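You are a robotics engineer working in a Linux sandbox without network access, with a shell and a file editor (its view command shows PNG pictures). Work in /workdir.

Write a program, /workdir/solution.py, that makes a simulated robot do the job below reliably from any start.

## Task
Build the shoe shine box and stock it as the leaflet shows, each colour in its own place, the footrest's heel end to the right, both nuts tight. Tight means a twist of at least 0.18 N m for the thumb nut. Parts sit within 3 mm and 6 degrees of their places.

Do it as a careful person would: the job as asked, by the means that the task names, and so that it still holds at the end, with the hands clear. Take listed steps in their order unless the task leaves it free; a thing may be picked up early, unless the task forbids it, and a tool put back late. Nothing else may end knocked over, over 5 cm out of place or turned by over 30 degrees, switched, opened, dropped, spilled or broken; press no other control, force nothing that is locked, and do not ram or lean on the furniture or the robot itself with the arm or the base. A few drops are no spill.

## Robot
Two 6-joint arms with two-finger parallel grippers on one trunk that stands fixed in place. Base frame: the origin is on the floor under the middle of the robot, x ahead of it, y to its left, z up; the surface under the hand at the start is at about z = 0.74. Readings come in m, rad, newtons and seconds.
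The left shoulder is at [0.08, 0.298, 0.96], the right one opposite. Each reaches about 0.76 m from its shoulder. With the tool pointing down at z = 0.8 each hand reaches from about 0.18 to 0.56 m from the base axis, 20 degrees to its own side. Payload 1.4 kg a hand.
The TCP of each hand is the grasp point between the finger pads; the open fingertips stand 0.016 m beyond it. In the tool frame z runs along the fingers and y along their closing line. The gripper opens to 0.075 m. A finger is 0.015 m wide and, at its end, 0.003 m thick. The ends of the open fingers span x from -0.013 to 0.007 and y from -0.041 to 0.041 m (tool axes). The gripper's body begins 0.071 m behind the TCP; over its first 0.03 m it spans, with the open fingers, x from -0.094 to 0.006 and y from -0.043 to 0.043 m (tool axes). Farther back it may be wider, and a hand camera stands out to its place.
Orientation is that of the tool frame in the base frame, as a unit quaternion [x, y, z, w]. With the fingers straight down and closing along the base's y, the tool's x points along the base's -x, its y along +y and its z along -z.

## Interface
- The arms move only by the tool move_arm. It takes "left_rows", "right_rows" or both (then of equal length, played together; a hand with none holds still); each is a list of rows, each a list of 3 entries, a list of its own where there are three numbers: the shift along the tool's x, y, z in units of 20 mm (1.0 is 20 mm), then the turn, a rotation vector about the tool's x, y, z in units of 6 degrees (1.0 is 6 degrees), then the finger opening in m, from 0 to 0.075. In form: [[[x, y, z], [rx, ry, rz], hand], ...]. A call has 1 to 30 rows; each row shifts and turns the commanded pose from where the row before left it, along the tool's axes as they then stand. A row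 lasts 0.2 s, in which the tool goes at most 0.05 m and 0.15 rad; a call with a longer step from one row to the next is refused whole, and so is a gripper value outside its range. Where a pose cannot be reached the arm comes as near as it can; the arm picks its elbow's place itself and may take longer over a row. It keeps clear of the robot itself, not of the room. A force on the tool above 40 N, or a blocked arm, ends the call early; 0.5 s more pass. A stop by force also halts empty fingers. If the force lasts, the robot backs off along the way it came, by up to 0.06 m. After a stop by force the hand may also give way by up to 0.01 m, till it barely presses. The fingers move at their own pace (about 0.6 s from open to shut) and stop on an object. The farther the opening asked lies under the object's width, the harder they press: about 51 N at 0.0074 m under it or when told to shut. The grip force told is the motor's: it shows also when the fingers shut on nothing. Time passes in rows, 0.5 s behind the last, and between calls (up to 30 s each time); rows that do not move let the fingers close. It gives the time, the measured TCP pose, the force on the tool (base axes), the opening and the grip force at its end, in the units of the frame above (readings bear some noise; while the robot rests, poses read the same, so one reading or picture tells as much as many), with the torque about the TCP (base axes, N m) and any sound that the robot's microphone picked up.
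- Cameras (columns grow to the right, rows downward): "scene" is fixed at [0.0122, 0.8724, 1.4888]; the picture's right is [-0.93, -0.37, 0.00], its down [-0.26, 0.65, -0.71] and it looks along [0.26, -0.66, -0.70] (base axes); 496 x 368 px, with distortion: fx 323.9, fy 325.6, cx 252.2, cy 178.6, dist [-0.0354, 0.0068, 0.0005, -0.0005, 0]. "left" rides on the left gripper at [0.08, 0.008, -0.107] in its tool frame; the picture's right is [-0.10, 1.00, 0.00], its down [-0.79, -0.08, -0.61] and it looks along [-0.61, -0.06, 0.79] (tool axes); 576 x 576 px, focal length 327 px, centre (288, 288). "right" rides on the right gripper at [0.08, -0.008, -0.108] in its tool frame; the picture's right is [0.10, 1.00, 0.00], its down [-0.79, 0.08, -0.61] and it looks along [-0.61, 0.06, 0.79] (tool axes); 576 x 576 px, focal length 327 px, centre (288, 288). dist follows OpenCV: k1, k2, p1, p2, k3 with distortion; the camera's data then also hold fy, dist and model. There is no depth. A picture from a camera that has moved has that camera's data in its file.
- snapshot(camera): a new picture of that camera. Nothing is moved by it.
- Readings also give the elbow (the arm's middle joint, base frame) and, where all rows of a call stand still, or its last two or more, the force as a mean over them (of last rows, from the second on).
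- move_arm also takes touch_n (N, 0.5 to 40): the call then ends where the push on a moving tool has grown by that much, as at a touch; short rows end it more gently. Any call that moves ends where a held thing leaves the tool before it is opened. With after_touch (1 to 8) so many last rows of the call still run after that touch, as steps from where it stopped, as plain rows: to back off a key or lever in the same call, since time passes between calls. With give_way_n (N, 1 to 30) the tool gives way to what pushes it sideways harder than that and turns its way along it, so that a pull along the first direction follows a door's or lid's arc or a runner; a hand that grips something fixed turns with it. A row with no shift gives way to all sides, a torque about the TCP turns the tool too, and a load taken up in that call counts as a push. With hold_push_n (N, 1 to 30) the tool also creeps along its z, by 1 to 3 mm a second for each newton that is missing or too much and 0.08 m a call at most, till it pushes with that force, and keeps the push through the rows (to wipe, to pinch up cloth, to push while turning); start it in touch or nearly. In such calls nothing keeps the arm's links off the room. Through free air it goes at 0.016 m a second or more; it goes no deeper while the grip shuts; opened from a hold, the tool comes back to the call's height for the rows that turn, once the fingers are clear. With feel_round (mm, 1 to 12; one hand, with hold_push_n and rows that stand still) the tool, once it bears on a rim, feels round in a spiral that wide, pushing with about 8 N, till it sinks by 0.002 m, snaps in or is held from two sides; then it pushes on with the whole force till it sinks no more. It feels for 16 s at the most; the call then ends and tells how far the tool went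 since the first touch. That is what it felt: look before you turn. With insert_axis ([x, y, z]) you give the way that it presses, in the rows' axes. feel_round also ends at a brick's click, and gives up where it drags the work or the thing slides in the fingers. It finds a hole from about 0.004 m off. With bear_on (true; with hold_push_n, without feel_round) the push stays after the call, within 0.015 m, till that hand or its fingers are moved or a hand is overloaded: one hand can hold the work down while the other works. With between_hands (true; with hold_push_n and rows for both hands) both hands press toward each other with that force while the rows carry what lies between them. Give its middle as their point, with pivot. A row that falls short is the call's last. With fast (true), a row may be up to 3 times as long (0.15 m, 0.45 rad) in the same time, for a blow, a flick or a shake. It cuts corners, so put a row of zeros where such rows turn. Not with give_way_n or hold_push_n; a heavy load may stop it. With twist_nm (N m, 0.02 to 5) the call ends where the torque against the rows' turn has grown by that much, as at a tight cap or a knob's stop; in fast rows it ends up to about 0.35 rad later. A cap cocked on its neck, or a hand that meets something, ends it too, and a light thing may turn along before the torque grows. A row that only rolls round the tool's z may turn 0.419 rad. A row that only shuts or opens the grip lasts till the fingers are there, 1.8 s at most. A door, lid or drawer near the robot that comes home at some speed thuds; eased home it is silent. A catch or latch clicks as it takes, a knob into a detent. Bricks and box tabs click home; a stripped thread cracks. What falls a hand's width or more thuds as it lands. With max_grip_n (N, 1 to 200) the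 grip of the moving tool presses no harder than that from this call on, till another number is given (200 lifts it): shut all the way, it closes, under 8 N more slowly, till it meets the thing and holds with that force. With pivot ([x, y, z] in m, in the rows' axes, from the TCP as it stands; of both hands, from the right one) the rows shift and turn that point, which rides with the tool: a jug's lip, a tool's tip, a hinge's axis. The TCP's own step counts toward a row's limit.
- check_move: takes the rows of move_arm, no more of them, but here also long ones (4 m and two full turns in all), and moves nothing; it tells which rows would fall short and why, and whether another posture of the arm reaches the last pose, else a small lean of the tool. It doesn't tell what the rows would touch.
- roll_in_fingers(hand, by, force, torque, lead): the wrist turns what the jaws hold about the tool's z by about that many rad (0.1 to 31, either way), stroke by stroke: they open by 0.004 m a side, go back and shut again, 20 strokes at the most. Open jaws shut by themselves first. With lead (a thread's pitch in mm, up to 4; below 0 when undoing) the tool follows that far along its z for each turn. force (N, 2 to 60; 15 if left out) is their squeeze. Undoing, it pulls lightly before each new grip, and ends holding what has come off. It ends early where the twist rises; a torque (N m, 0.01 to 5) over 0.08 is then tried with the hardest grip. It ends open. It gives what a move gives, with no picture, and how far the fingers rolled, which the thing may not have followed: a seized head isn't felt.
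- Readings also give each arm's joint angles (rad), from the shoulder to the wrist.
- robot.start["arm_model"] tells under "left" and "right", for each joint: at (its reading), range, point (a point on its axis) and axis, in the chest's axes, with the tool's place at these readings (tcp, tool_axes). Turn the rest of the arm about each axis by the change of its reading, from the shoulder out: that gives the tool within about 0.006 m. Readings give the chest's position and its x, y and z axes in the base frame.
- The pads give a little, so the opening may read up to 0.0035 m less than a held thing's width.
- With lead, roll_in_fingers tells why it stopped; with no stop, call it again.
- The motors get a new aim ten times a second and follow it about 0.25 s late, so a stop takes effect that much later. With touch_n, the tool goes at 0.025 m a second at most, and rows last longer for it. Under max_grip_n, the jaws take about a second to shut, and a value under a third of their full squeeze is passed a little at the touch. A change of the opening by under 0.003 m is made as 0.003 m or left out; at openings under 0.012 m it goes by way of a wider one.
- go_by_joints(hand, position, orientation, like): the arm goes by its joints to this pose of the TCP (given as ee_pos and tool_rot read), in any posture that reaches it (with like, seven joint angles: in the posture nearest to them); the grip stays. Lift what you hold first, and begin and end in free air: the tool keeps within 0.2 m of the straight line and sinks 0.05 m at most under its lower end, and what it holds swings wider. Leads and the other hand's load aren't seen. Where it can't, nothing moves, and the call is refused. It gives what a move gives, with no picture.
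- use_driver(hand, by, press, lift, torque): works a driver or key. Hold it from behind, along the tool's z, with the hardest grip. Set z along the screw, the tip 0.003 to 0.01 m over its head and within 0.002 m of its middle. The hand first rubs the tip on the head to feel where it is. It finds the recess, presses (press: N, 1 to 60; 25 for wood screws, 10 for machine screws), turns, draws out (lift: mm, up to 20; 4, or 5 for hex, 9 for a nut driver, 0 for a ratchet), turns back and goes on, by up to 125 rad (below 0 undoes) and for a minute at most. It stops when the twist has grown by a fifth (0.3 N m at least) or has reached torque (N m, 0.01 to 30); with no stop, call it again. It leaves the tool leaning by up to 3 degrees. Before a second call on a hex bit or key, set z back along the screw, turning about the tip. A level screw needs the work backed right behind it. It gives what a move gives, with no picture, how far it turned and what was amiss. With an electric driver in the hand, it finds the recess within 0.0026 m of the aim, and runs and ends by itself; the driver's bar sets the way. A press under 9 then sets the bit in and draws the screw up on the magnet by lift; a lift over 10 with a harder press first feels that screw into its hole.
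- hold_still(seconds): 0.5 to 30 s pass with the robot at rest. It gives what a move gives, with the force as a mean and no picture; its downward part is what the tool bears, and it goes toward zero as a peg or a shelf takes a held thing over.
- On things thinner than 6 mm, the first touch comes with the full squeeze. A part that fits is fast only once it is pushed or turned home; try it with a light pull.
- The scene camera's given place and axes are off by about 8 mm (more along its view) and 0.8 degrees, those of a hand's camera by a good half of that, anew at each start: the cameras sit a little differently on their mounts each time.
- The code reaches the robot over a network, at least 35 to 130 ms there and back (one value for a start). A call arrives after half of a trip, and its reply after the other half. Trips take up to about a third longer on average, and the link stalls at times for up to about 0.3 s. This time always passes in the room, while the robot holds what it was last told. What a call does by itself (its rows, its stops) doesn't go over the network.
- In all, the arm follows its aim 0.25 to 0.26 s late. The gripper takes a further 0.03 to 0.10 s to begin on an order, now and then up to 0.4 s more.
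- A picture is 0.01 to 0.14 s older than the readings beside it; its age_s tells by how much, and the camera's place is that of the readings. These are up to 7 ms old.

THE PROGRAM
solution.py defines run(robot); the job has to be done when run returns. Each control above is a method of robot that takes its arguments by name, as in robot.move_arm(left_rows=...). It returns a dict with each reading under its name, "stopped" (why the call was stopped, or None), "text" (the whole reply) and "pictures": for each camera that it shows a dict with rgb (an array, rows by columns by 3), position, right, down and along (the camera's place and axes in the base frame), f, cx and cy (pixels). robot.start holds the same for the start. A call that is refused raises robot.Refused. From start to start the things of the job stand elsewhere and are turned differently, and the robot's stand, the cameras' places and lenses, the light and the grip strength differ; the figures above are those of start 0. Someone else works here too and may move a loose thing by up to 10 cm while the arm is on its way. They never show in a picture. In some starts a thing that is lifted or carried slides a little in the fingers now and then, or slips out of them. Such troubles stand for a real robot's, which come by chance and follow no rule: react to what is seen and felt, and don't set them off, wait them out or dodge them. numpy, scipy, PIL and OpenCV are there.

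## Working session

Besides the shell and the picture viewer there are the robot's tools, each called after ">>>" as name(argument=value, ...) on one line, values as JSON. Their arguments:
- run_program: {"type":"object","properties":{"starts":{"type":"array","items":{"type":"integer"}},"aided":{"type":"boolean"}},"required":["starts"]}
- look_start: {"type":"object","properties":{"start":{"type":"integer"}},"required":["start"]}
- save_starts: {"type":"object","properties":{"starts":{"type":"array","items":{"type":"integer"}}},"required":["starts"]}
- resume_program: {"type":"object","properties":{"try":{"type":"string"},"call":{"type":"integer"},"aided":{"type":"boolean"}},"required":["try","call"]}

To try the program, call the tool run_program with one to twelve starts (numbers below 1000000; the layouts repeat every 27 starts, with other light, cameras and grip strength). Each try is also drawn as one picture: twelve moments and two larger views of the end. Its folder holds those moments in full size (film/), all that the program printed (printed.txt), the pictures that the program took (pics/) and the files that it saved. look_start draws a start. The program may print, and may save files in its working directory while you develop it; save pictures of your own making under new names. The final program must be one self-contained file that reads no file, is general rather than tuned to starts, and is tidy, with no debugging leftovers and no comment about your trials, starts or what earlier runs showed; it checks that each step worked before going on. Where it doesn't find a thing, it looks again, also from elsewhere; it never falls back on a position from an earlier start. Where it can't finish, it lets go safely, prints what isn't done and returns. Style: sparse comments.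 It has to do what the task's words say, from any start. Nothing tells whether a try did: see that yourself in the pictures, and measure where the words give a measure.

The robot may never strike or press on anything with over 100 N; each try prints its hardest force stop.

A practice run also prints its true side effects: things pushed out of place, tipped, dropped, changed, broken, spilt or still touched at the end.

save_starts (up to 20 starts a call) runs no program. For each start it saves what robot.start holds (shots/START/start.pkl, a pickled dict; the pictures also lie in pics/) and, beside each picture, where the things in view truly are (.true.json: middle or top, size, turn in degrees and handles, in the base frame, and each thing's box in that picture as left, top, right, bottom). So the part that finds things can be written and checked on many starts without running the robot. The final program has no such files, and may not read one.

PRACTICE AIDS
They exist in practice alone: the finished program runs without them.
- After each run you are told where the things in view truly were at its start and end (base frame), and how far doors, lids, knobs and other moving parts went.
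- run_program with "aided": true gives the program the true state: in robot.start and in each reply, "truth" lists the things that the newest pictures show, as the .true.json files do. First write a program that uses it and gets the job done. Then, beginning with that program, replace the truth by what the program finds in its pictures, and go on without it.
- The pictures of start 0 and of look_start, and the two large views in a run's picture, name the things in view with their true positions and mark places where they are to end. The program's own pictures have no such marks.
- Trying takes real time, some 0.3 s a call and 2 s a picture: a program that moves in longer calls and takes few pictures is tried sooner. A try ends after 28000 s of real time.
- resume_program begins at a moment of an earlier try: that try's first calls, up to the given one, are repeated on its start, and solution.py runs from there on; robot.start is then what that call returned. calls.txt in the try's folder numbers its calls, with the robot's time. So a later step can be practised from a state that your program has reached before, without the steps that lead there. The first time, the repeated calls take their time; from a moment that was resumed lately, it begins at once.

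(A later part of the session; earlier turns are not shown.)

```bash
cd /workdir && cat src/e_motion.py src/f_world.py
```

```text
# ---------------------------------------------------------------- moving an arm

OPEN, MOTOR = 0.075, 0.07
STIFFNESS = np.array([80, 80, 80, 20, 10, 10])


def tool_down(x, y, z, yaw=0.0, pitch=0.0):
    return frame((x, y, z), turn(EZ * yaw * DEG) @ turn(-EY * pitch * DEG) @ DOWN)


def between(corners, step=0.03):
    """Joint angles along straight lines through the corners."""
    path = [corners[0][None]]
    for a, b in zip(corners[:-1], corners[1:]):
        n = int(np.abs(b - a).max() / step) + 1
        path.append(a + np.outer(np.arange(1, n + 1) / n, b - a))
    return np.vstack(path)


def paced(path, pace):
    """The path cut into rows that start and end gently."""
    T = chain(path)[0]
    steps = np.maximum(np.linalg.norm(np.diff(T[:, :3, 3], axis=0), axis=1),
                       np.linalg.norm(np.diff(T[:, :3, :3], axis=0), axis=(1, 2)) / 4.5)
    way = np.r_[0, np.cumsum(steps + 1e-9)]
    for n in itertools.count(1):
        k = np.arange(n)
        speeds = np.minimum(1, np.minimum(0.4 * (k + 1), 0.3 * (n - k)))
        if speeds.sum() * pace >= way[-1]:
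            at = np.r_[0, np.cumsum(speeds)] / speeds.sum() * way[-1]
            return np.column_stack([np.interp(at, way, joint) for joint in path.T])


def droop(angles):
    """How far the joints trail under one newton of weight at the TCP."""
    T, points, axes = chain(angles)
    return cross(axes, T[..., None, :3, 3] - points)[..., 2] / STIFFNESS


class Arm(Linkage):
    """Follows paths of true joint angles, aiming ahead of each joint by what friction and load take."""

    def __init__(self, name, world):
        super().__init__(name, world.robot.start)
        self.world, self.aim, self.opening, self.white = world, self.q, OPEN, None
        self.drag, self.bias, self.load = MM * np.array([5.3, 13.5, 8, 6, 6.7, 6.6]), np.zeros(6), 0.0
        self.hand, self.held = Thing('hand', make_hand(75)), None
        self.hand.parent, self.hand.local = self, np.eye(4)

    def limits(self, margin=0.0):
        """The range of the true joint angles; the robot keeps to its limits by its readings."""
        error = self.errors[self.OFFSET]
        return LIMIT + (np.maximum(error, -0.03) + margin, np.minimum(error, 0.03) - margin)

    def solve(self, T):
        return solve_chain(inv(self.stand) @ T, self.limits())

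    def tool_at(self, angles):
        return self.stand @ chain(angles)[0]

    def trim(self, angles):
        return self.bias + (self.load + (self.held.weight if self.held else 0)) * droop(angles)

    def bodies(self, angles=None, radius_mm=42):
        T, points, axes = chain(self.angles if angles is None else angles)
        points[5] += MOTOR * axes[4]
        T, points, across = self.stand @ T, apply(self.stand, points), self.stand[:3, :3] @ axes[1]
        found = [(make_hand(round(self.gap / MM)), T), (make_stalk(), T)]
        for a, b in zip(points[1:], points[2:]):
            z = unit(b - a)
            found.append((make_link(round(norm(b - a) / MM), radius_mm), frame(a, np.c_[cross(across, z), across, z])))
        return found

    def anchor(self):
        """Make the commanded pose the one that is read, which also ends any push."""
        aim = np.clip(self.q, LIMIT[0] + 0.01, LIMIT[1] - 0.01)
        T = self.foot @ chain(aim)[0]
        with suppress(self.world.robot.Refused):
            self.world.call('go_by_joints', hand=self.name, position=T[:3, 3].tolist(),
                            orientation=Rotation.from_matrix(T[:3, :3]).as_quat().tolist())
            self.aim = aim

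    def send(self, aims, opening=None, **options):
        """Play one row for each aim, changing the opening on the way; tells why the arm was stopped, if it was."""
        aims = np.clip(aims, LIMIT[0] + 0.004, LIMIT[1] - 0.004)
        poses = chain(np.vstack([self.aim, aims]))[0]
        steps = [inv(a) @ b for a, b in zip(poses[:-1], poses[1:])]
        rows = []
        for D in steps:
            shift, w = D[:3, 3], turn_of(D[:3, :3])
            n = int(max(norm(shift) / 0.049, norm(w) / 0.148)) + 1
            rows += [[(turn(-w * k / n) @ shift / n / 0.02).tolist(), (w / n / (6 * DEG)).tolist(), self.opening] for k in range(n)]
        if opening is not None:
            self.opening = float(np.clip(opening, 0, OPEN))
            for row in rows[len(rows) // 3:]:
                row[2] = self.opening
        for i in range(0, len(rows), 30):
            reply = self.world.call('move_arm', **{self.name + '_rows': rows[i:i + 30]}, **options)
            astray = 'out of reach' in reply['text'] or (i + 30 >= len(rows) and np.abs(aims[-1] - self.q).max() > 0.3)
            if reply['stopped'] or astray:
                self.aim = self.q
                self.anchor()
                return reply['stopped'] or 'it fell short'
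        self.aim = aims[-1]

    def glide(self, path, pace=0.034, learn=True, **options):
        path = paced(between(np.vstack([self.angles, path])), pace)
        runs, run, last = [], np.zeros(6), path[0]
        for angles in path[1:]:
            step = (angles - last) * (np.abs(angles - last) > 0.4 * MM)
            run, last = step + run * (step * run >= 0), last + step
            runs.append(run)
        ways, far = np.sign(runs), np.abs(run) > 0.012
        reads = path[1:] - self.bent(path[1:], np.where(ways, ways, self.slack))
        aims = reads + ways * self.drag * np.interp(np.abs(runs), (0, 0.006, 0.06), (0.55, 0.95, 1.15))
        aims = np.vstack([aims, aims[-1], aims[-1], reads[-1]])
        stopped = self.send(aims + self.trim(aims), **options)
        if not stopped:
            self.slack = np.where(far, ways[-1], self.slack)
            miss, give = learn * far * np.clip(reads[-1] - self.q, -0.008, 0.008), far * droop(self.q)
            log('glide', learn and json.dumps([self.name, self.held and self.held.kind, round(self.load, 3), *[np.round(x * 1e3, 1).tolist() for x in (self.q, run, reads[-1] - self.q, self.bias, self.drag, self.trim(self.q))]]))
            self.load = np.clip(self.load + 0.45 * miss @ give / (give @ give + 0.004 ** 2), -2, 2)
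            self.bias += 0.12 * miss
            self.drag += 0.06 * miss * ways[-1]
        return stopped

    def line(self, *poses):
        """Joint angles along straight lines of the tool from where it is through these poses."""
        way = [self.pose]
        for T in poses:
            start, d = way[-1], offset(T, way[-1])
            n = int(max(norm(d[:3]) / 0.005, norm(d[3:]) / 0.03)) + 1
            way += [nudged(start, d * k / n) for k in range(1, n + 1)]
        return np.clip(self.solve(np.array(way[1:]))[0], *self.limits())

    def grip(self, opening, **options):
        self.send([self.aim], opening, **options)


# ---------------------------------------------------------------- what stands where

def spread(across, up, tilt, yaw):
    """A pose covariance from spreads in mm and degrees."""
    return np.diag([across * MM, across * MM, up * MM, tilt * DEG, tilt * DEG, yaw * DEG]) ** 2


MAP = 400, 250
DIVIDERS, LOOSE = ('long divider', 'short divider'), ('brush', 'carton', 'flask')
STOCK = LOOSE + ('jar', 'dauber')
ROUND, TILTS = 24, (-28, -14, -7, 0, 7, 14, 21, 28, 35, 42, 49, 56, 62, 67)
COLOURS = {('brush', 'black'): 'black', ('brush', 'brown'): 'chestnut', ('brush', 'natural'): 'beech',
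           ('carton', 'blue'): 'blue', ('carton', 'green'): 'green',
           ('jar', 'black'): 'black', ('jar', 'brown'): 'mocha', ('jar', 'oxblood'): 'oxblood', ('jar', 'neutral'): 'cream',
           ('dauber', 'black'): 'black', ('dauber', 'natural'): 'beech'}


def along(yaw, width, places, heights, y=0):
    """Grasps (x, y, z, yaw, width, cost) along a line of a part, the best first; in mm and degrees."""
    return [(x, y, z, yaw, width, 0.1 * (i + j) + 0.002 * width) for i, x in enumerate(places) for j, z in enumerate(heights)]


def both_ways(holds):
    return holds + [(-x, -y, z, yaw + 180, width, cost) for x, y, z, yaw, width, cost in holds]


# For each kind: its shape, its turns of symmetry, the squeeze that it bears and its grasps.
KINDS = {'box': (make_box, 1, 200, both_ways(along(0, 66, (0, 50, -50, 100, -100), (29,), -62.5)
                                             + along(0, 9, (0, 75, -75, 100, -100), (29,), 92.5)
                                             + along(90, 9, (58,), (29,), 135.5) + along(90, 9, (58,), (29,), -135.5))),
         'footrest': (make_footrest, 1, 200, both_ways(along(0, 50, (0, -30, 30, -60, 60), (3, 7)))),
         'flask': (make_flask, 2, 30, along(0, 48, (0, -12, -27), (42, 48, 54))),
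         'brush': (make_brush, 2, 200, along(0, 48, (0, -12, -25), (40.5, 42.5))),
         'carton': (make_carton, 2, 10, along(0, 48, (0, -12, -27, -33), (42, 48, 54, 58))),
         'jar': (make_jar, ROUND, 200, along(0, 40, (0,), (32, 37, 41))),
         'upright': (make_upright, 2, 200, along(90, 16, (0,), (80, 92, 102)) + along(0, 50, (0,), (80, 92, 102))),
         'nut': (make_nut, ROUND, 200, along(0, 25, (0,), (9.5, 11))),
         'long divider': (lambda: make_divider(134.5, (-44.5, 44.5), True), 2, 200, along(0, 5, (0, -20, -70), (15, 21))),
         'short divider': (lambda: make_divider(61.5, (0,), False), 2, 200, along(0, 5, (15, -28, -34), (16, 23))),
         'dauber': (make_dauber, ROUND, 200, along(0, 24, (0,), (62, 65)))}

# Where a part that has fallen over can be pinched from any side: x, z, the axis across, the width, and the fingertips' depth.
PINCHES = {'footrest': [(x, 6, 1, 50, 5) for x in (-100, -40, 40, 100)] + [(x, 6, 2, 12, 9) for x in (-142, 40, 142)],
           'flask': [(x, z, 1, 48, 7) for x in (-22, 22) for z in (15, 45)] + [(x, 31.7, 2, 63.5, -6) for x in (-27, 27)],
           'brush': [(x, 37, 1, 48, 7) for x in (-22, 0, 22)] + [(x, 24, 2, 48, -6) for x in (-22, 22)],
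           'carton': [(x, z, 1, 48, 7) for x in (-22, 22) for z in (15, 45)] + [(x, 32, 2, 64, -6) for x in (-22, 22)],
           'jar': [(0, z, 1, 40, 7) for z in (9, 23, 37)],
           'upright': [(0, z, k, width, 6) for z in (42, 70, 98) for k, width in ((0, 16), (1, 50))],
           'nut': [(0, 6, 1, 25, 5)],
           'long divider': [(x, 15.2, k, width, depth) for x in (-90, -20, 20, 90) for k, width, depth in ((1, 5, 7), (2, 30.5, 1.2))],
           'short divider': [(x, 15.2, k, width, depth) for x in (-45, -22, 22, 45) for k, width, depth in ((1, 5, 7), (2, 30.5, 1.2))],
           'dauber': [(0, 62, 1, 24, 7)] + [(0, z, 1, 12, 4) for z in (15, 35)]}
WEIGHTS = {'footrest': 1.8, 'flask': 1.4, 'upright': 0.6, 'brush': 0.5, 'jar': 0.5, 'carton': 0.4}
Grips = namedtuple('Grips', 'grasps widths costs')
TIP = 15.4 * MM


class Part(Thing):
    def __init__(self, kind, colour=None):
        make, self.folds, self.squeeze, holds = KINDS[kind]
        super().__init__(f'{colour} {kind}' if colour else kind, make(), COLOURS.get((kind, colour)))
        self.kind, self.weight, self.seat, self.last, self.tight = kind, WEIGHTS.get(kind, 0.1), None, None, False
        self.twins = np.array([flat(0, 0, 0, 2 * math.pi * k / self.folds) for k in range(self.folds)])
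        rows = [(flat(0, 0, z * MM, yaw * DEG) @ tool_down(x * MM, y * MM, 0, 0, tilt) @ frame(-PAD * EZ), width * MM,
                 cost + 0.5 * (tilt / 40) ** 2 + 0.003 * abs(tilt))
                for x, y, z, yaw, width, cost in holds for tilt in TILTS]
        self.usual = Grips(*map(np.array, zip(*rows)))
        for x, z, k, width, depth in PINCHES.get(kind, ()):
            for side, angle in itertools.product((1, -1)[:1 + (self.folds != ROUND)], range(0, 360, 15)):
                across = np.eye(3)[k] * side
                ahead = turn(across * angle * DEG) @ np.eye(3)[k - 1]
                rows.append((frame((x * MM, 0, z * MM), np.c_[cross(across, ahead), across, ahead]) @ frame((depth * MM - TIP) * EZ), width * MM, 0.8))
        self.spare = Grips(*map(np.array, zip(*rows)))

    @property
    def upright(self):
        return self.pose[2, 2] > 0.97

    @property
    def holder(self):
        return self.parent if isinstance(self.parent, Arm) else None

    def lengthwise(self, pose):
        """How far a long part may be mistaken along itself."""
        slip = np.r_[pose[:3, 0], 0, 0, 0] * 0.08 * self.shape.hi[0]
        return np.outer(slip, slip)

    def doubt(self, across, up, tilt, yaw):
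        return spread(across, up, tilt, 0 if self.folds == ROUND and self.local is not None and self.upright else yaw)


def cell_of(points):
    return tuple(np.clip(np.rint((points[..., k] + at) / 0.004), 0, n - 1).astype(np.int32) for k, at, n in zip((1, 0), (0.8, 0), MAP))


def make_kit():
    return ([Part('footrest'), Part('flask')] + [Part(*key) for key in COLOURS if key[0] != 'dauber']
            + [Part(kind) for kind in ('upright', 'nut') * 2 + ('long divider',) + ('short divider',) * 2]
            + [Part('dauber', colour) for colour in ('natural', 'black')])


class World:
    """The robot, the things around it and what the pictures tell of them."""

    CELL = 0.005

    def __init__(self, robot):
        self.robot = robot
        self.left, self.right = self.arms = [Arm(name, self) for name in ('left', 'right')]
        self.box, self.leaflet = Part('box'), Thing('leaflet', make_leaflet())
        self.trays = [Thing('parts tray', make_tray(123, PARTS_HOLDERS)), Thing('stock tray', make_tray(138, STOCK_HOLDERS))]
        self.parts = make_kit()
        self.things = [self.box, self.leaflet] + self.trays + self.parts
        self.belief = Belief(self.arms, self.things + [arm.hand for arm in self.arms])

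    def call(self, control, **arguments):
        reply = getattr(self.robot, control)(**arguments)
        for arm in self.arms:
            arm.read(reply)
        return reply

    def other(self, arm):
        return self.right if arm is self.left else self.left

    def known(self, *but):
        return [t for t in self.things if t.local is not None and t not in but]

    @property
    def cargo(self):
        return [p for p in self.parts if p.parent is self.box]

    def put(self, thing, pose, covariance, parent=None):
        thing.parent, thing.local = parent, inv(parent.pose) @ pose if parent else pose
        R = np.kron(np.eye(2), parent.pose[:3, :3] if parent else np.eye(3))
        self.belief.reset(thing.span, R.T @ covariance @ R)

    def loosen(self, thing, covariance):
        R = np.kron(np.eye(2), thing.parent.pose[:3, :3] if thing.parent else np.eye(3))
        self.belief.widen(thing.span, R.T @ covariance @ R)

    def picture(self, arm, strained=False):
        picture = self.robot.snapshot(camera=arm.name)['pictures'][arm.name]
        arm.q = arm.sharpened(arm.q, arm.mount[:3, 3], picture['position'], 0.4)
        self.belief.shake(arm, 2.5 if strained else 1)
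        return View(arm, picture, [(shape, pose, -6 * MM) for shape, pose in self.other(arm).bodies()])

    def screens(self, thing):
        bodies = [(t.shape, t.pose, 0.25 * MM) for t in self.known(thing)]
        return lambda view: bodies + view.robot(thing is not view.arm.hand)
< truncated lines 291-331 >
...lides(thing, m.pose)], key=lambda m: m.quality * m.count / (m.count + 8))
        gain = 0.12 if thing.kind in DIVIDERS else 0.07 + 0.6 / math.sqrt(best.count + 1) + 0.25 * norm(offset(best.pose, thing.pose)[3:5])
        moved = best.quality > max(0.5, stay.quality + gain) and best.count > 0.4 * stay.count
        if moved:
            log('REFIT', thing.name, f'q {stay.quality:.2f} -> {best.quality:.2f}', offset(best.pose, thing.pose) * 1e3)
            self.put(thing, best.pose, S * 0.2, thing.parent)
        return moved

    def ground(self, xy):
        on_tray = [np.all(np.abs(apply(inv(t.pose), (*xy, TABLE))[:2]) < t.shape.hi[:2]) for t in self.trays if t.local is not None]
        return TRAY if any(on_tray) else TABLE

    def relief(self, *but):
        """The height of what stands on the table, cell by cell."""
        top = np.full(MAP, TABLE, np.float32)
        for hull in sorted((apply(t.pose, h) for t in self.known(*but) if not isinstance(t.parent, Arm) for h in t.shape.hulls),
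                           key=lambda h: h[:, 2].max()):
            cv2.fillConvexPoly(top, cv2.convexHull(np.stack(cell_of(hull)[::-1], 1)), float(hull[:, 2].max()))
        return top

    def floor_plan(self, *but):
        """A function that tells how far points of the table top are from its edges and from all that stands on it."""
        free = (self.relief(*but) < TRAY + 0.003).astype(np.uint8)
        for xs, ys in (((-0.19, -2), (-2, 2)), ((-2, 2), (-0.62, -2))):
            beyond = apply(self.aisle, [(x, y, 0) for x in xs for y in ys])
            cv2.fillConvexPoly(free, cv2.convexHull(np.rint((beyond[:, :2] + (0, 0.8)) / 0.004).astype(np.int32)), 0)
        gaps = cv2.distanceTransform(free, cv2.DIST_L2, 5) * 0.004
        return lambda points: gaps[cell_of(points)]

    def layers(self, thing, views, corner, size):
        """A function that gives, for each level, how much the views agree on the thing's colours in each cell."""
        evidence = [v.evidence(thing, self.known(thing, *self.trays)) for v in views]

        @cache
        def layer(level):
            total = sum(v.on_plane(e, shifted(corner, level * 0.004 * EZ), self.CELL, size) for v, e in zip(views, evidence))
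            return np.pad(np.exp((total[..., 0] - 0.06 * len(views)) / (total[..., 1] + 0.05 * len(views))) - 0.2, 50)
        return layer

    def tumbles(self, part, views, around, reach, most):
        """Like guesses, for a part that may lie any way up on whatever stands around a point."""
        rng, top, n = np.random.default_rng(len(views)), self.relief(part), int((2.5 * reach + part.shape.reach) / self.CELL)
        corner = flat(*(around[:2] - n * self.CELL), TABLE)
        layer = self.layers(part, views, corner, (2 * n, 2 * n))
        volume = np.array([layer(k) for k in range(55)])
        skin, inside, halo = (p - part.shape.middle for p in (part.shape.skin[:70], part.shape.probes[0], part.shape.halo))

        def mean(points):
            i, j, k = np.moveaxis(np.rint((points - corner[:3, 3]) / (self.CELL, self.CELL, 0.004)).astype(int) + (50, 50, 0), -1, 0)
            return (volume[np.clip(k, 0, 54), np.clip(j, 0, 2 * n + 99), np.clip(i, 0, 2 * n + 99)] * (k >= 0)).mean(1)

        count = 20000
        faces = np.array([about(0, a * math.pi / 2) for a in (0, 0, 1, 2, 3)] + [about(1, a * math.pi / 2) for a in (1, 3)])
        rest, lean = faces[rng.integers(7, size=count)], rng.normal(size=(count, 3)) * rng.choice([0, 0, 0.15, 0.45], (count, 1))
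        lean[:, 2] = rng.uniform(-math.pi, math.pi, count)
        xy = around[:2] + rng.normal(size=(count, 2)) * reach * rng.choice([0.4, 1], (count, 1))
        for step in (0.012, 0.008, 0.005, 0.003, 0):
            T = np.tile(np.eye(4), (len(xy), 1, 1))
            T[:, :2, 3], T[:, :3, :3] = xy, about(2, lean[:, 2]) @ about(1, lean[:, 1]) @ about(0, lean[:, 0]) @ rest
            points = carried(T, skin)
            T[:, 2, 3] = (top[cell_of(points)] - points[..., 2]).max(1)
            points = carried(T, inside)
            scores = mean(points) - 0.6 * mean(carried(T, halo)) - 0.04 * np.linalg.norm(xy - around[:2], axis=1) / reach
            scores -= 0.03 * np.minimum(np.abs(lean[:, :2]).sum(1) / 0.1, 1)
            marks = np.c_[points.mean(1), points.std(1), 0.015 * T[:, 2, 2]]
            order, kept = np.argsort(-scores)[:3000], []
            while len(order) and len(kept) < (150 if step else most):
                kept.append(order[0])
                order = order[np.linalg.norm(marks[order] - marks[order[0]], axis=1) > 0.009]
            if step:
                k = np.repeat(kept, 40)
                noise = rng.normal(size=(len(k), 5)) * step * (np.arange(len(k)) % 40 > 0)[:, None]
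                noise[:, 2:4] *= rng.random((len(k), 1)) < 0.5
                xy, lean, rest = xy[k] + noise[:, :2], lean[k] + noise[:, 2:] / part.shape.reach, rest[k]
        return [(float(scores[k]), T[k] @ frame(-part.shape.middle)) for k in kept]

    def guesses(self, thing, views, rests, yaws, window, most):
        """Poses at which the pictures have the thing's colours, the likeliest first."""
        origin, x0, x1, y0, y1 = window
        corner = flat(*apply(origin, (x0, y0, 0))[:2], 0, yaw_of(origin))
        size = int((x1 - x0) / self.CELL), int((y1 - y0) / self.CELL)
        layer = self.layers(thing, views, corner, size)

        def mean(points):
            cells = np.rint(points / (self.CELL, self.CELL, 0.004)).astype(int) + (50, 50, 0)
            return sum(layer(k)[j:j + size[1], i:i + size[0]] for i, j, k in cells) / len(cells)

        inside, beside = thing.shape.probes
        poses = [flat(0, 0, 0, yaw) @ rest for rest in rests for yaw in yaws]
        scores = np.array([mean(apply(T, inside)) - 0.8 * mean(apply(T, beside)) for T in poses])
        middles = np.array([apply(T, thing.shape.middle) for T in poses])
        corners = np.array([apply(T, inside) for T in poses]) - middles[:, None]
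        found = []
        while len(found) < most and scores.max() > 0.06:
            k, j, i = np.unravel_index(scores.argmax(), scores.shape)
            found.append((float(scores[k, j, i]), corner @ shifted(poses[k], (i * self.CELL, j * self.CELL, 0))))
            apart = [np.linalg.norm(corners - corners[k] * (s, s, 1), axis=2).max(1) for s in (1, -1)[:1 + (thing.folds > 1)]]
            for n in np.flatnonzero(np.min(apart, 0) < 0.5 * thing.shape.reach):
                u, v = np.rint((middles[k, :2] - middles[n, :2]) / self.CELL).astype(int) + (i, j)
                cv2.circle(scores[n], (int(u), int(v)), int(2 + thing.shape.reach / 0.025), 0, -1)
        return found

    def tint(self, thing, pose, views, paint=None):
        """From 0 to 1, how well the thing's surface would have its colours at this pose."""
        screens = self.screens(thing)
        found = [v.likeness(paint or thing.paint_of(p))[pixels] for v in views
                 for p, pixels in v.patches(thing.shape, pose, screens(v)) if not paint or p == 'own']
        found = np.concatenate(found + [np.zeros(3)])
        return float(found.mean())

    def best_views(self, thing, pose, views, most):
        screens, points = self.screens(thing), apply(pose, thing.shape.probes[0])
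        worth = [v.sees(points, screens(v)).mean() ** 2 / norm(v.eye - pose[:3, 3]) for v in views]
        return [views[k] for k in np.argsort(worth)[::-1][:most] if worth[k] > 0.2]

    def collides(self, thing, pose):
        points = apply(pose, thing.shape.skin)
        return any(t.shape.buries(apply(inv(t.pose), points)).mean() > 0.08 for t in self.known(thing))

    def find(self, part, views, window, around=None, reach=0.0):
        """Search the pictures for a part that stands in the window or lies around a point; tells whether it was found."""
        part.parent = part.local = None
        size, turns = norm(part.shape.hi[:2]), part.folds != ROUND
        steps = 2 * int(math.pi * size / part.folds / 0.008) + 2 if turns else 1
        rest = flat(0, 0, TRAY + (0.008 if part.kind == 'footrest' else 0.001))
        standing = self.guesses(part, views, [rest], np.arange(steps) * 2 * math.pi / part.folds / steps, window, 9)
        searches = [(standing, spread(4, 2.5, 1.2, turns * min(14, 0.4 / size)))]
        if reach:
            searches.append((self.tumbles(part, views, around, reach, 16), spread(4, 3, *[min(9, 0.3 / part.shape.reach)] * 2)))
        best = 0.28, None
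        for leads, S in searches:
            bar = -1
            for score, pose in leads:
                if score < bar:
                    break
                near, M = self.best_views(part, pose, views, 4), moved_to(pose[:3, 3], apply(pose, part.shape.middle))
                match = Match(near, part.shape, pose, M @ S @ M.T + part.lengthwise(pose), self.screens(part))
                if match.count < 15 or self.collides(part, match.pose):
                    continue
                tint = self.tint(part, match.pose, near)
                merit = min(match.quality, match.quality ** 2 / 0.6) * tint ** 0.6 * (0.8 + 0.4 * score) * match.count / (match.count + 10)
                # The leaflet's print is easily taken for a part in front of it.
                merit *= min(1, 0.5 + 6 * self.leaflet.shape.distance(apply(inv(self.leaflet.pose) @ match.pose, part.shape.skin)).mean())
                log('find', part.name, f'{score:.2f} q {match.quality:.2f} n {match.count:.0f} tint {tint:.2f} m {merit:.2f}', match.pose[:3, 3] * 1e3, match.pose[:3, 2], yaw_of(match.pose) / DEG)
                if merit > best[0] + 0.02 * (leads is not standing):
                    best, bar = (merit, match.pose), score * (merit + 0.15) * (leads is standing)
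        if best[1] is not None:
            self.put(part, best[1], spread(1.5, 1, 1, 2 * (turns or best[1][2, 2] < 0.97)))
        return best[1] is not None

    def revisit(self, views, things):
        """Learn from earlier pictures, those that are surest of their place first."""
        now, left = [(arm.q, arm.slack) for arm in self.arms], list(views)

        def recall(view):
            view.arm.q, view.arm.slack = view.q, view.slack
            self.belief.shake(view.arm)
            view.refresh()
            return sum(view.sees(apply(t.pose, t.shape.probes[0]), view.robot()).mean() ** 2 / np.trace(self.belief.relative(view, t)[1][:3, :3])
                       for t in things if t not in self.parts)

        while left:
            view = max(left, key=recall)
            left.remove(view)
            recall(view)
            for thing in [view.arm.hand] * (view.gap > OPEN - 0.001) + things:
                self.track(view, thing, 0.5)
        for arm, (q, slack) in zip(self.arms, now):
            arm.q, arm.slack = q, slack
            self.belief.shake(arm)

    def find_box(self, views):
        best = 70, self.box.local
        leads = [(score, pose, view) for view in views for score, pose in
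                 self.guesses(self.box, [view], [flat(0, 0, TABLE)], np.arange(30) * 6 * DEG, (np.eye(4), 0.2, 0.8, -0.4, 0.4), 1)]
        for _, pose, view in sorted(leads, key=lambda lead: -lead[0]):
            for yaw in (0, math.pi):
                self.box.local = pose @ flat(0, 0, 0, yaw)
                match = Match([view], self.box.shape, self.box.pose, spread(12, 14, 3, 5), self.screens(self.box))
                merit = match.count * (match.quality - 0.6)
                log('box', view.arm.name, f'q {match.quality:.2f} n {match.count:.0f}', match.pose[:3, 3] * 1e3, yaw_of(match.pose) / DEG)
                if merit > best[0]:
                    best = merit, flat(*match.pose[:2, 3], TABLE, yaw_of(match.pose))
            if best[0] > 170:
                break
        self.box.local = best[1]
        if best[0] > 70:
            self.put(self.box, best[1], spread(25, 0, 0, 5))
        return best[0] > 70

    def find_trays(self, views):
        """Put each tray where it fits a picture best; gives these pictures, or None if a tray is missing."""
        y, clearest = self.box.pose[1, 3], []
        for tray, side in zip(self.trays, (1, -1)):
            window, best = (np.eye(4), 0.15, 0.75, *sorted((y + side * 0.15, y + side * 0.55))), (0, None, None)
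            for _, pose in self.guesses(tray, views, [flat(0, 0, TABLE)], np.arange(-30, 31, 3) * DEG, window, 3):
                for view in self.best_views(tray, pose, views, 3):
                    match = Match([view], tray.shape, pose, spread(12, 3, 0.6, 3), self.screens(tray))
                    log('tray', f'q {match.quality:.2f} n {match.count:.0f}', match.pose[:3, 3] * 1e3, yaw_of(match.pose) / DEG)
                    best = max(best, (match.count * (match.quality - 0.4), match.pose, view), key=lambda option: option[0])
            if best[0] < 10:
                return None
            self.put(tray, flat(*best[1][:2, 3], TABLE, yaw_of(best[1])), spread(8, 0.3, 0, 1.5))
            clearest.append(best[2])
        return clearest

    def calibrate(self, views):
        """Learn the arms' errors from the box and the trays, and find the leaflet."""
        for arm in self.arms:
            self.belief.reset(arm.span, np.diag(0.4 * arm.SPREAD) ** 2)
        self.put(self.box, self.box.pose, spread(6, 0, 0, 1))
        self.revisit(views, [self.box])
        for tray, view in zip(self.trays, self.find_trays(views) or ()):
            self.revisit([view], [self.box, tray])
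        for _ in range(2):
            self.revisit(views, [self.box] + self.trays)
        behind = self.aisle @ flat(0.225, 0, 0)
        match = Match(self.best_views(self.box, self.box.pose, views, 6), self.leaflet.shape, behind, spread(25, 1, 0.5, 4),
                      self.screens(self.leaflet))
        log('leaflet', f'q {match.quality:.2f} n {match.count:.0f}', (inv(self.aisle) @ match.pose)[:3, 3] * 1e3, match.nudge[3:] / DEG)
        self.put(self.leaflet, match.pose if match.quality > 0.4 else behind, spread(3, 1, 0.5, 1))

    @property
    def aisle(self):
        """The middle of the free strip between the trays, with x along it."""
        ends = [apply(t.pose, (0, -side * t.shape.hi[1], 0)) for t, side in zip(self.trays, (1, -1))]
        return flat(*np.mean(ends, 0)[:2], TABLE, np.mean([yaw_of(t.pose) for t in self.trays]))

    def tell_colours(self, kind, views):
        """Give each found part of a kind the colour that suits the whole set best."""
        parts = [p for p in self.parts if p.kind == kind and p.local is not None and p.parent is None]
        labels = [(p.name, p.colour) for p in parts]
        fit = np.log([[0.02 + self.tint(p, p.pose, views, colour) for _, colour in labels] for p in parts])
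        log('colours', kind, np.exp(fit).round(2).tolist())
        for part, k in zip(parts, max(itertools.permutations(range(len(parts))), key=lambda o: fit[np.arange(len(o)), o].sum())):
            part.name, part.colour = labels[k]
```

```bash
cd /workdir && sed -n 148,200p src/f_world.py
```

```text
    def screens(self, thing):
        bodies = [(t.shape, t.pose, 0.25 * MM) for t in self.known(thing)]
        return lambda view: bodies + view.robot(thing is not view.arm.hand)

    def match(self, view, thing, slack=0):
        view.refresh()
        A, S = self.belief.relative(view, thing)
        return A, Match([view], thing.shape, thing.pose, S + slack, self.screens(thing))

    def track(self, view, thing, least=0.55, slack=None):
        """Fit a thing in a picture and learn from it; None where too little of it is in view."""
        A, match = self.match(view, thing)
        if match.count < min(25, 0.15 * thing.shape.edges[:, 13].sum()):
            return None
        if slack is not None and (match.quality < least + 0.2 or match.surprise > 16):
            wider = self.match(view, thing, slack)[1]
            if wider.quality > max(least + 0.05, match.quality + 0.03 - 0.003 * match.surprise):
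                self.loosen(thing, slack)
                match = wider
        log('track', view.arm.name, thing.name, f'q {match.quality:.2f} n {match.count:.0f} s {match.surprise:.0f}', match.nudge * 1e3)
        if match.quality < least or match.surprise > 45:
            return False
        keep = np.eye(6)
        if thing in self.parts:
            # The size of a small thing in the picture tells little of its distance.
            ray = np.r_[apply(thing.pose, thing.shape.middle) - view.eye, 0, 0, 0]
            ray *= norm(ray) / view.f / thing.shape.reach * (2 if thing.holder else 1)
            keep -= np.outer(match.H @ ray, ray) / (1 + ray @ match.H @ ray)
        self.belief.absorb(A, keep @ match.H, keep @ match.g)
        view.refresh()
        return True

    def touch(self, thing, base, point):
        """Learn that the thing's underside rests on this point of the base."""
        point, size, H = apply(base.pose, point), len(self.belief.P), np.diag([0, 0, 1 / 0.0003, 0, 0, 0]) ** 2
        self.belief.absorb(thing.sway(point, size) - base.sway(point, size), H, H[2] * apply(inv(thing.pose), point)[2])

    def refit(self, view, thing, starts, S):
        """Move the thing to where it fits best near one of the starts, if that is clearly better than where it is."""
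        stay = self.match(view, thing)[1]
        if stay.quality > 0.85:
            return False
        fits = [Match([view], thing.shape, T, S, self.screens(thing)) for T in starts]
        best = max([stay] + [m for m in fits if not self.collides(thing, m.pose)], key=lambda m: m.quality * m.count / (m.count + 8))
        gain = 0.12 if thing.kind in DIVIDERS else 0.07 + 0.6 / math.sqrt(best.count + 1) + 0.25 * norm(offset(best.pose, thing.pose)[3:5])
        moved = best.quality > max(0.5, stay.quality + gain) and best.count > 0.4 * stay.count
        if moved:
            log('REFIT', thing.name, f'q {stay.quality:.2f} -> {best.quality:.2f}', offset(best.pose, thing.pose) * 1e3)
            self.put(thing, best.pose, S * 0.2, thing.parent)
        return moved

    def ground(self, xy):
```

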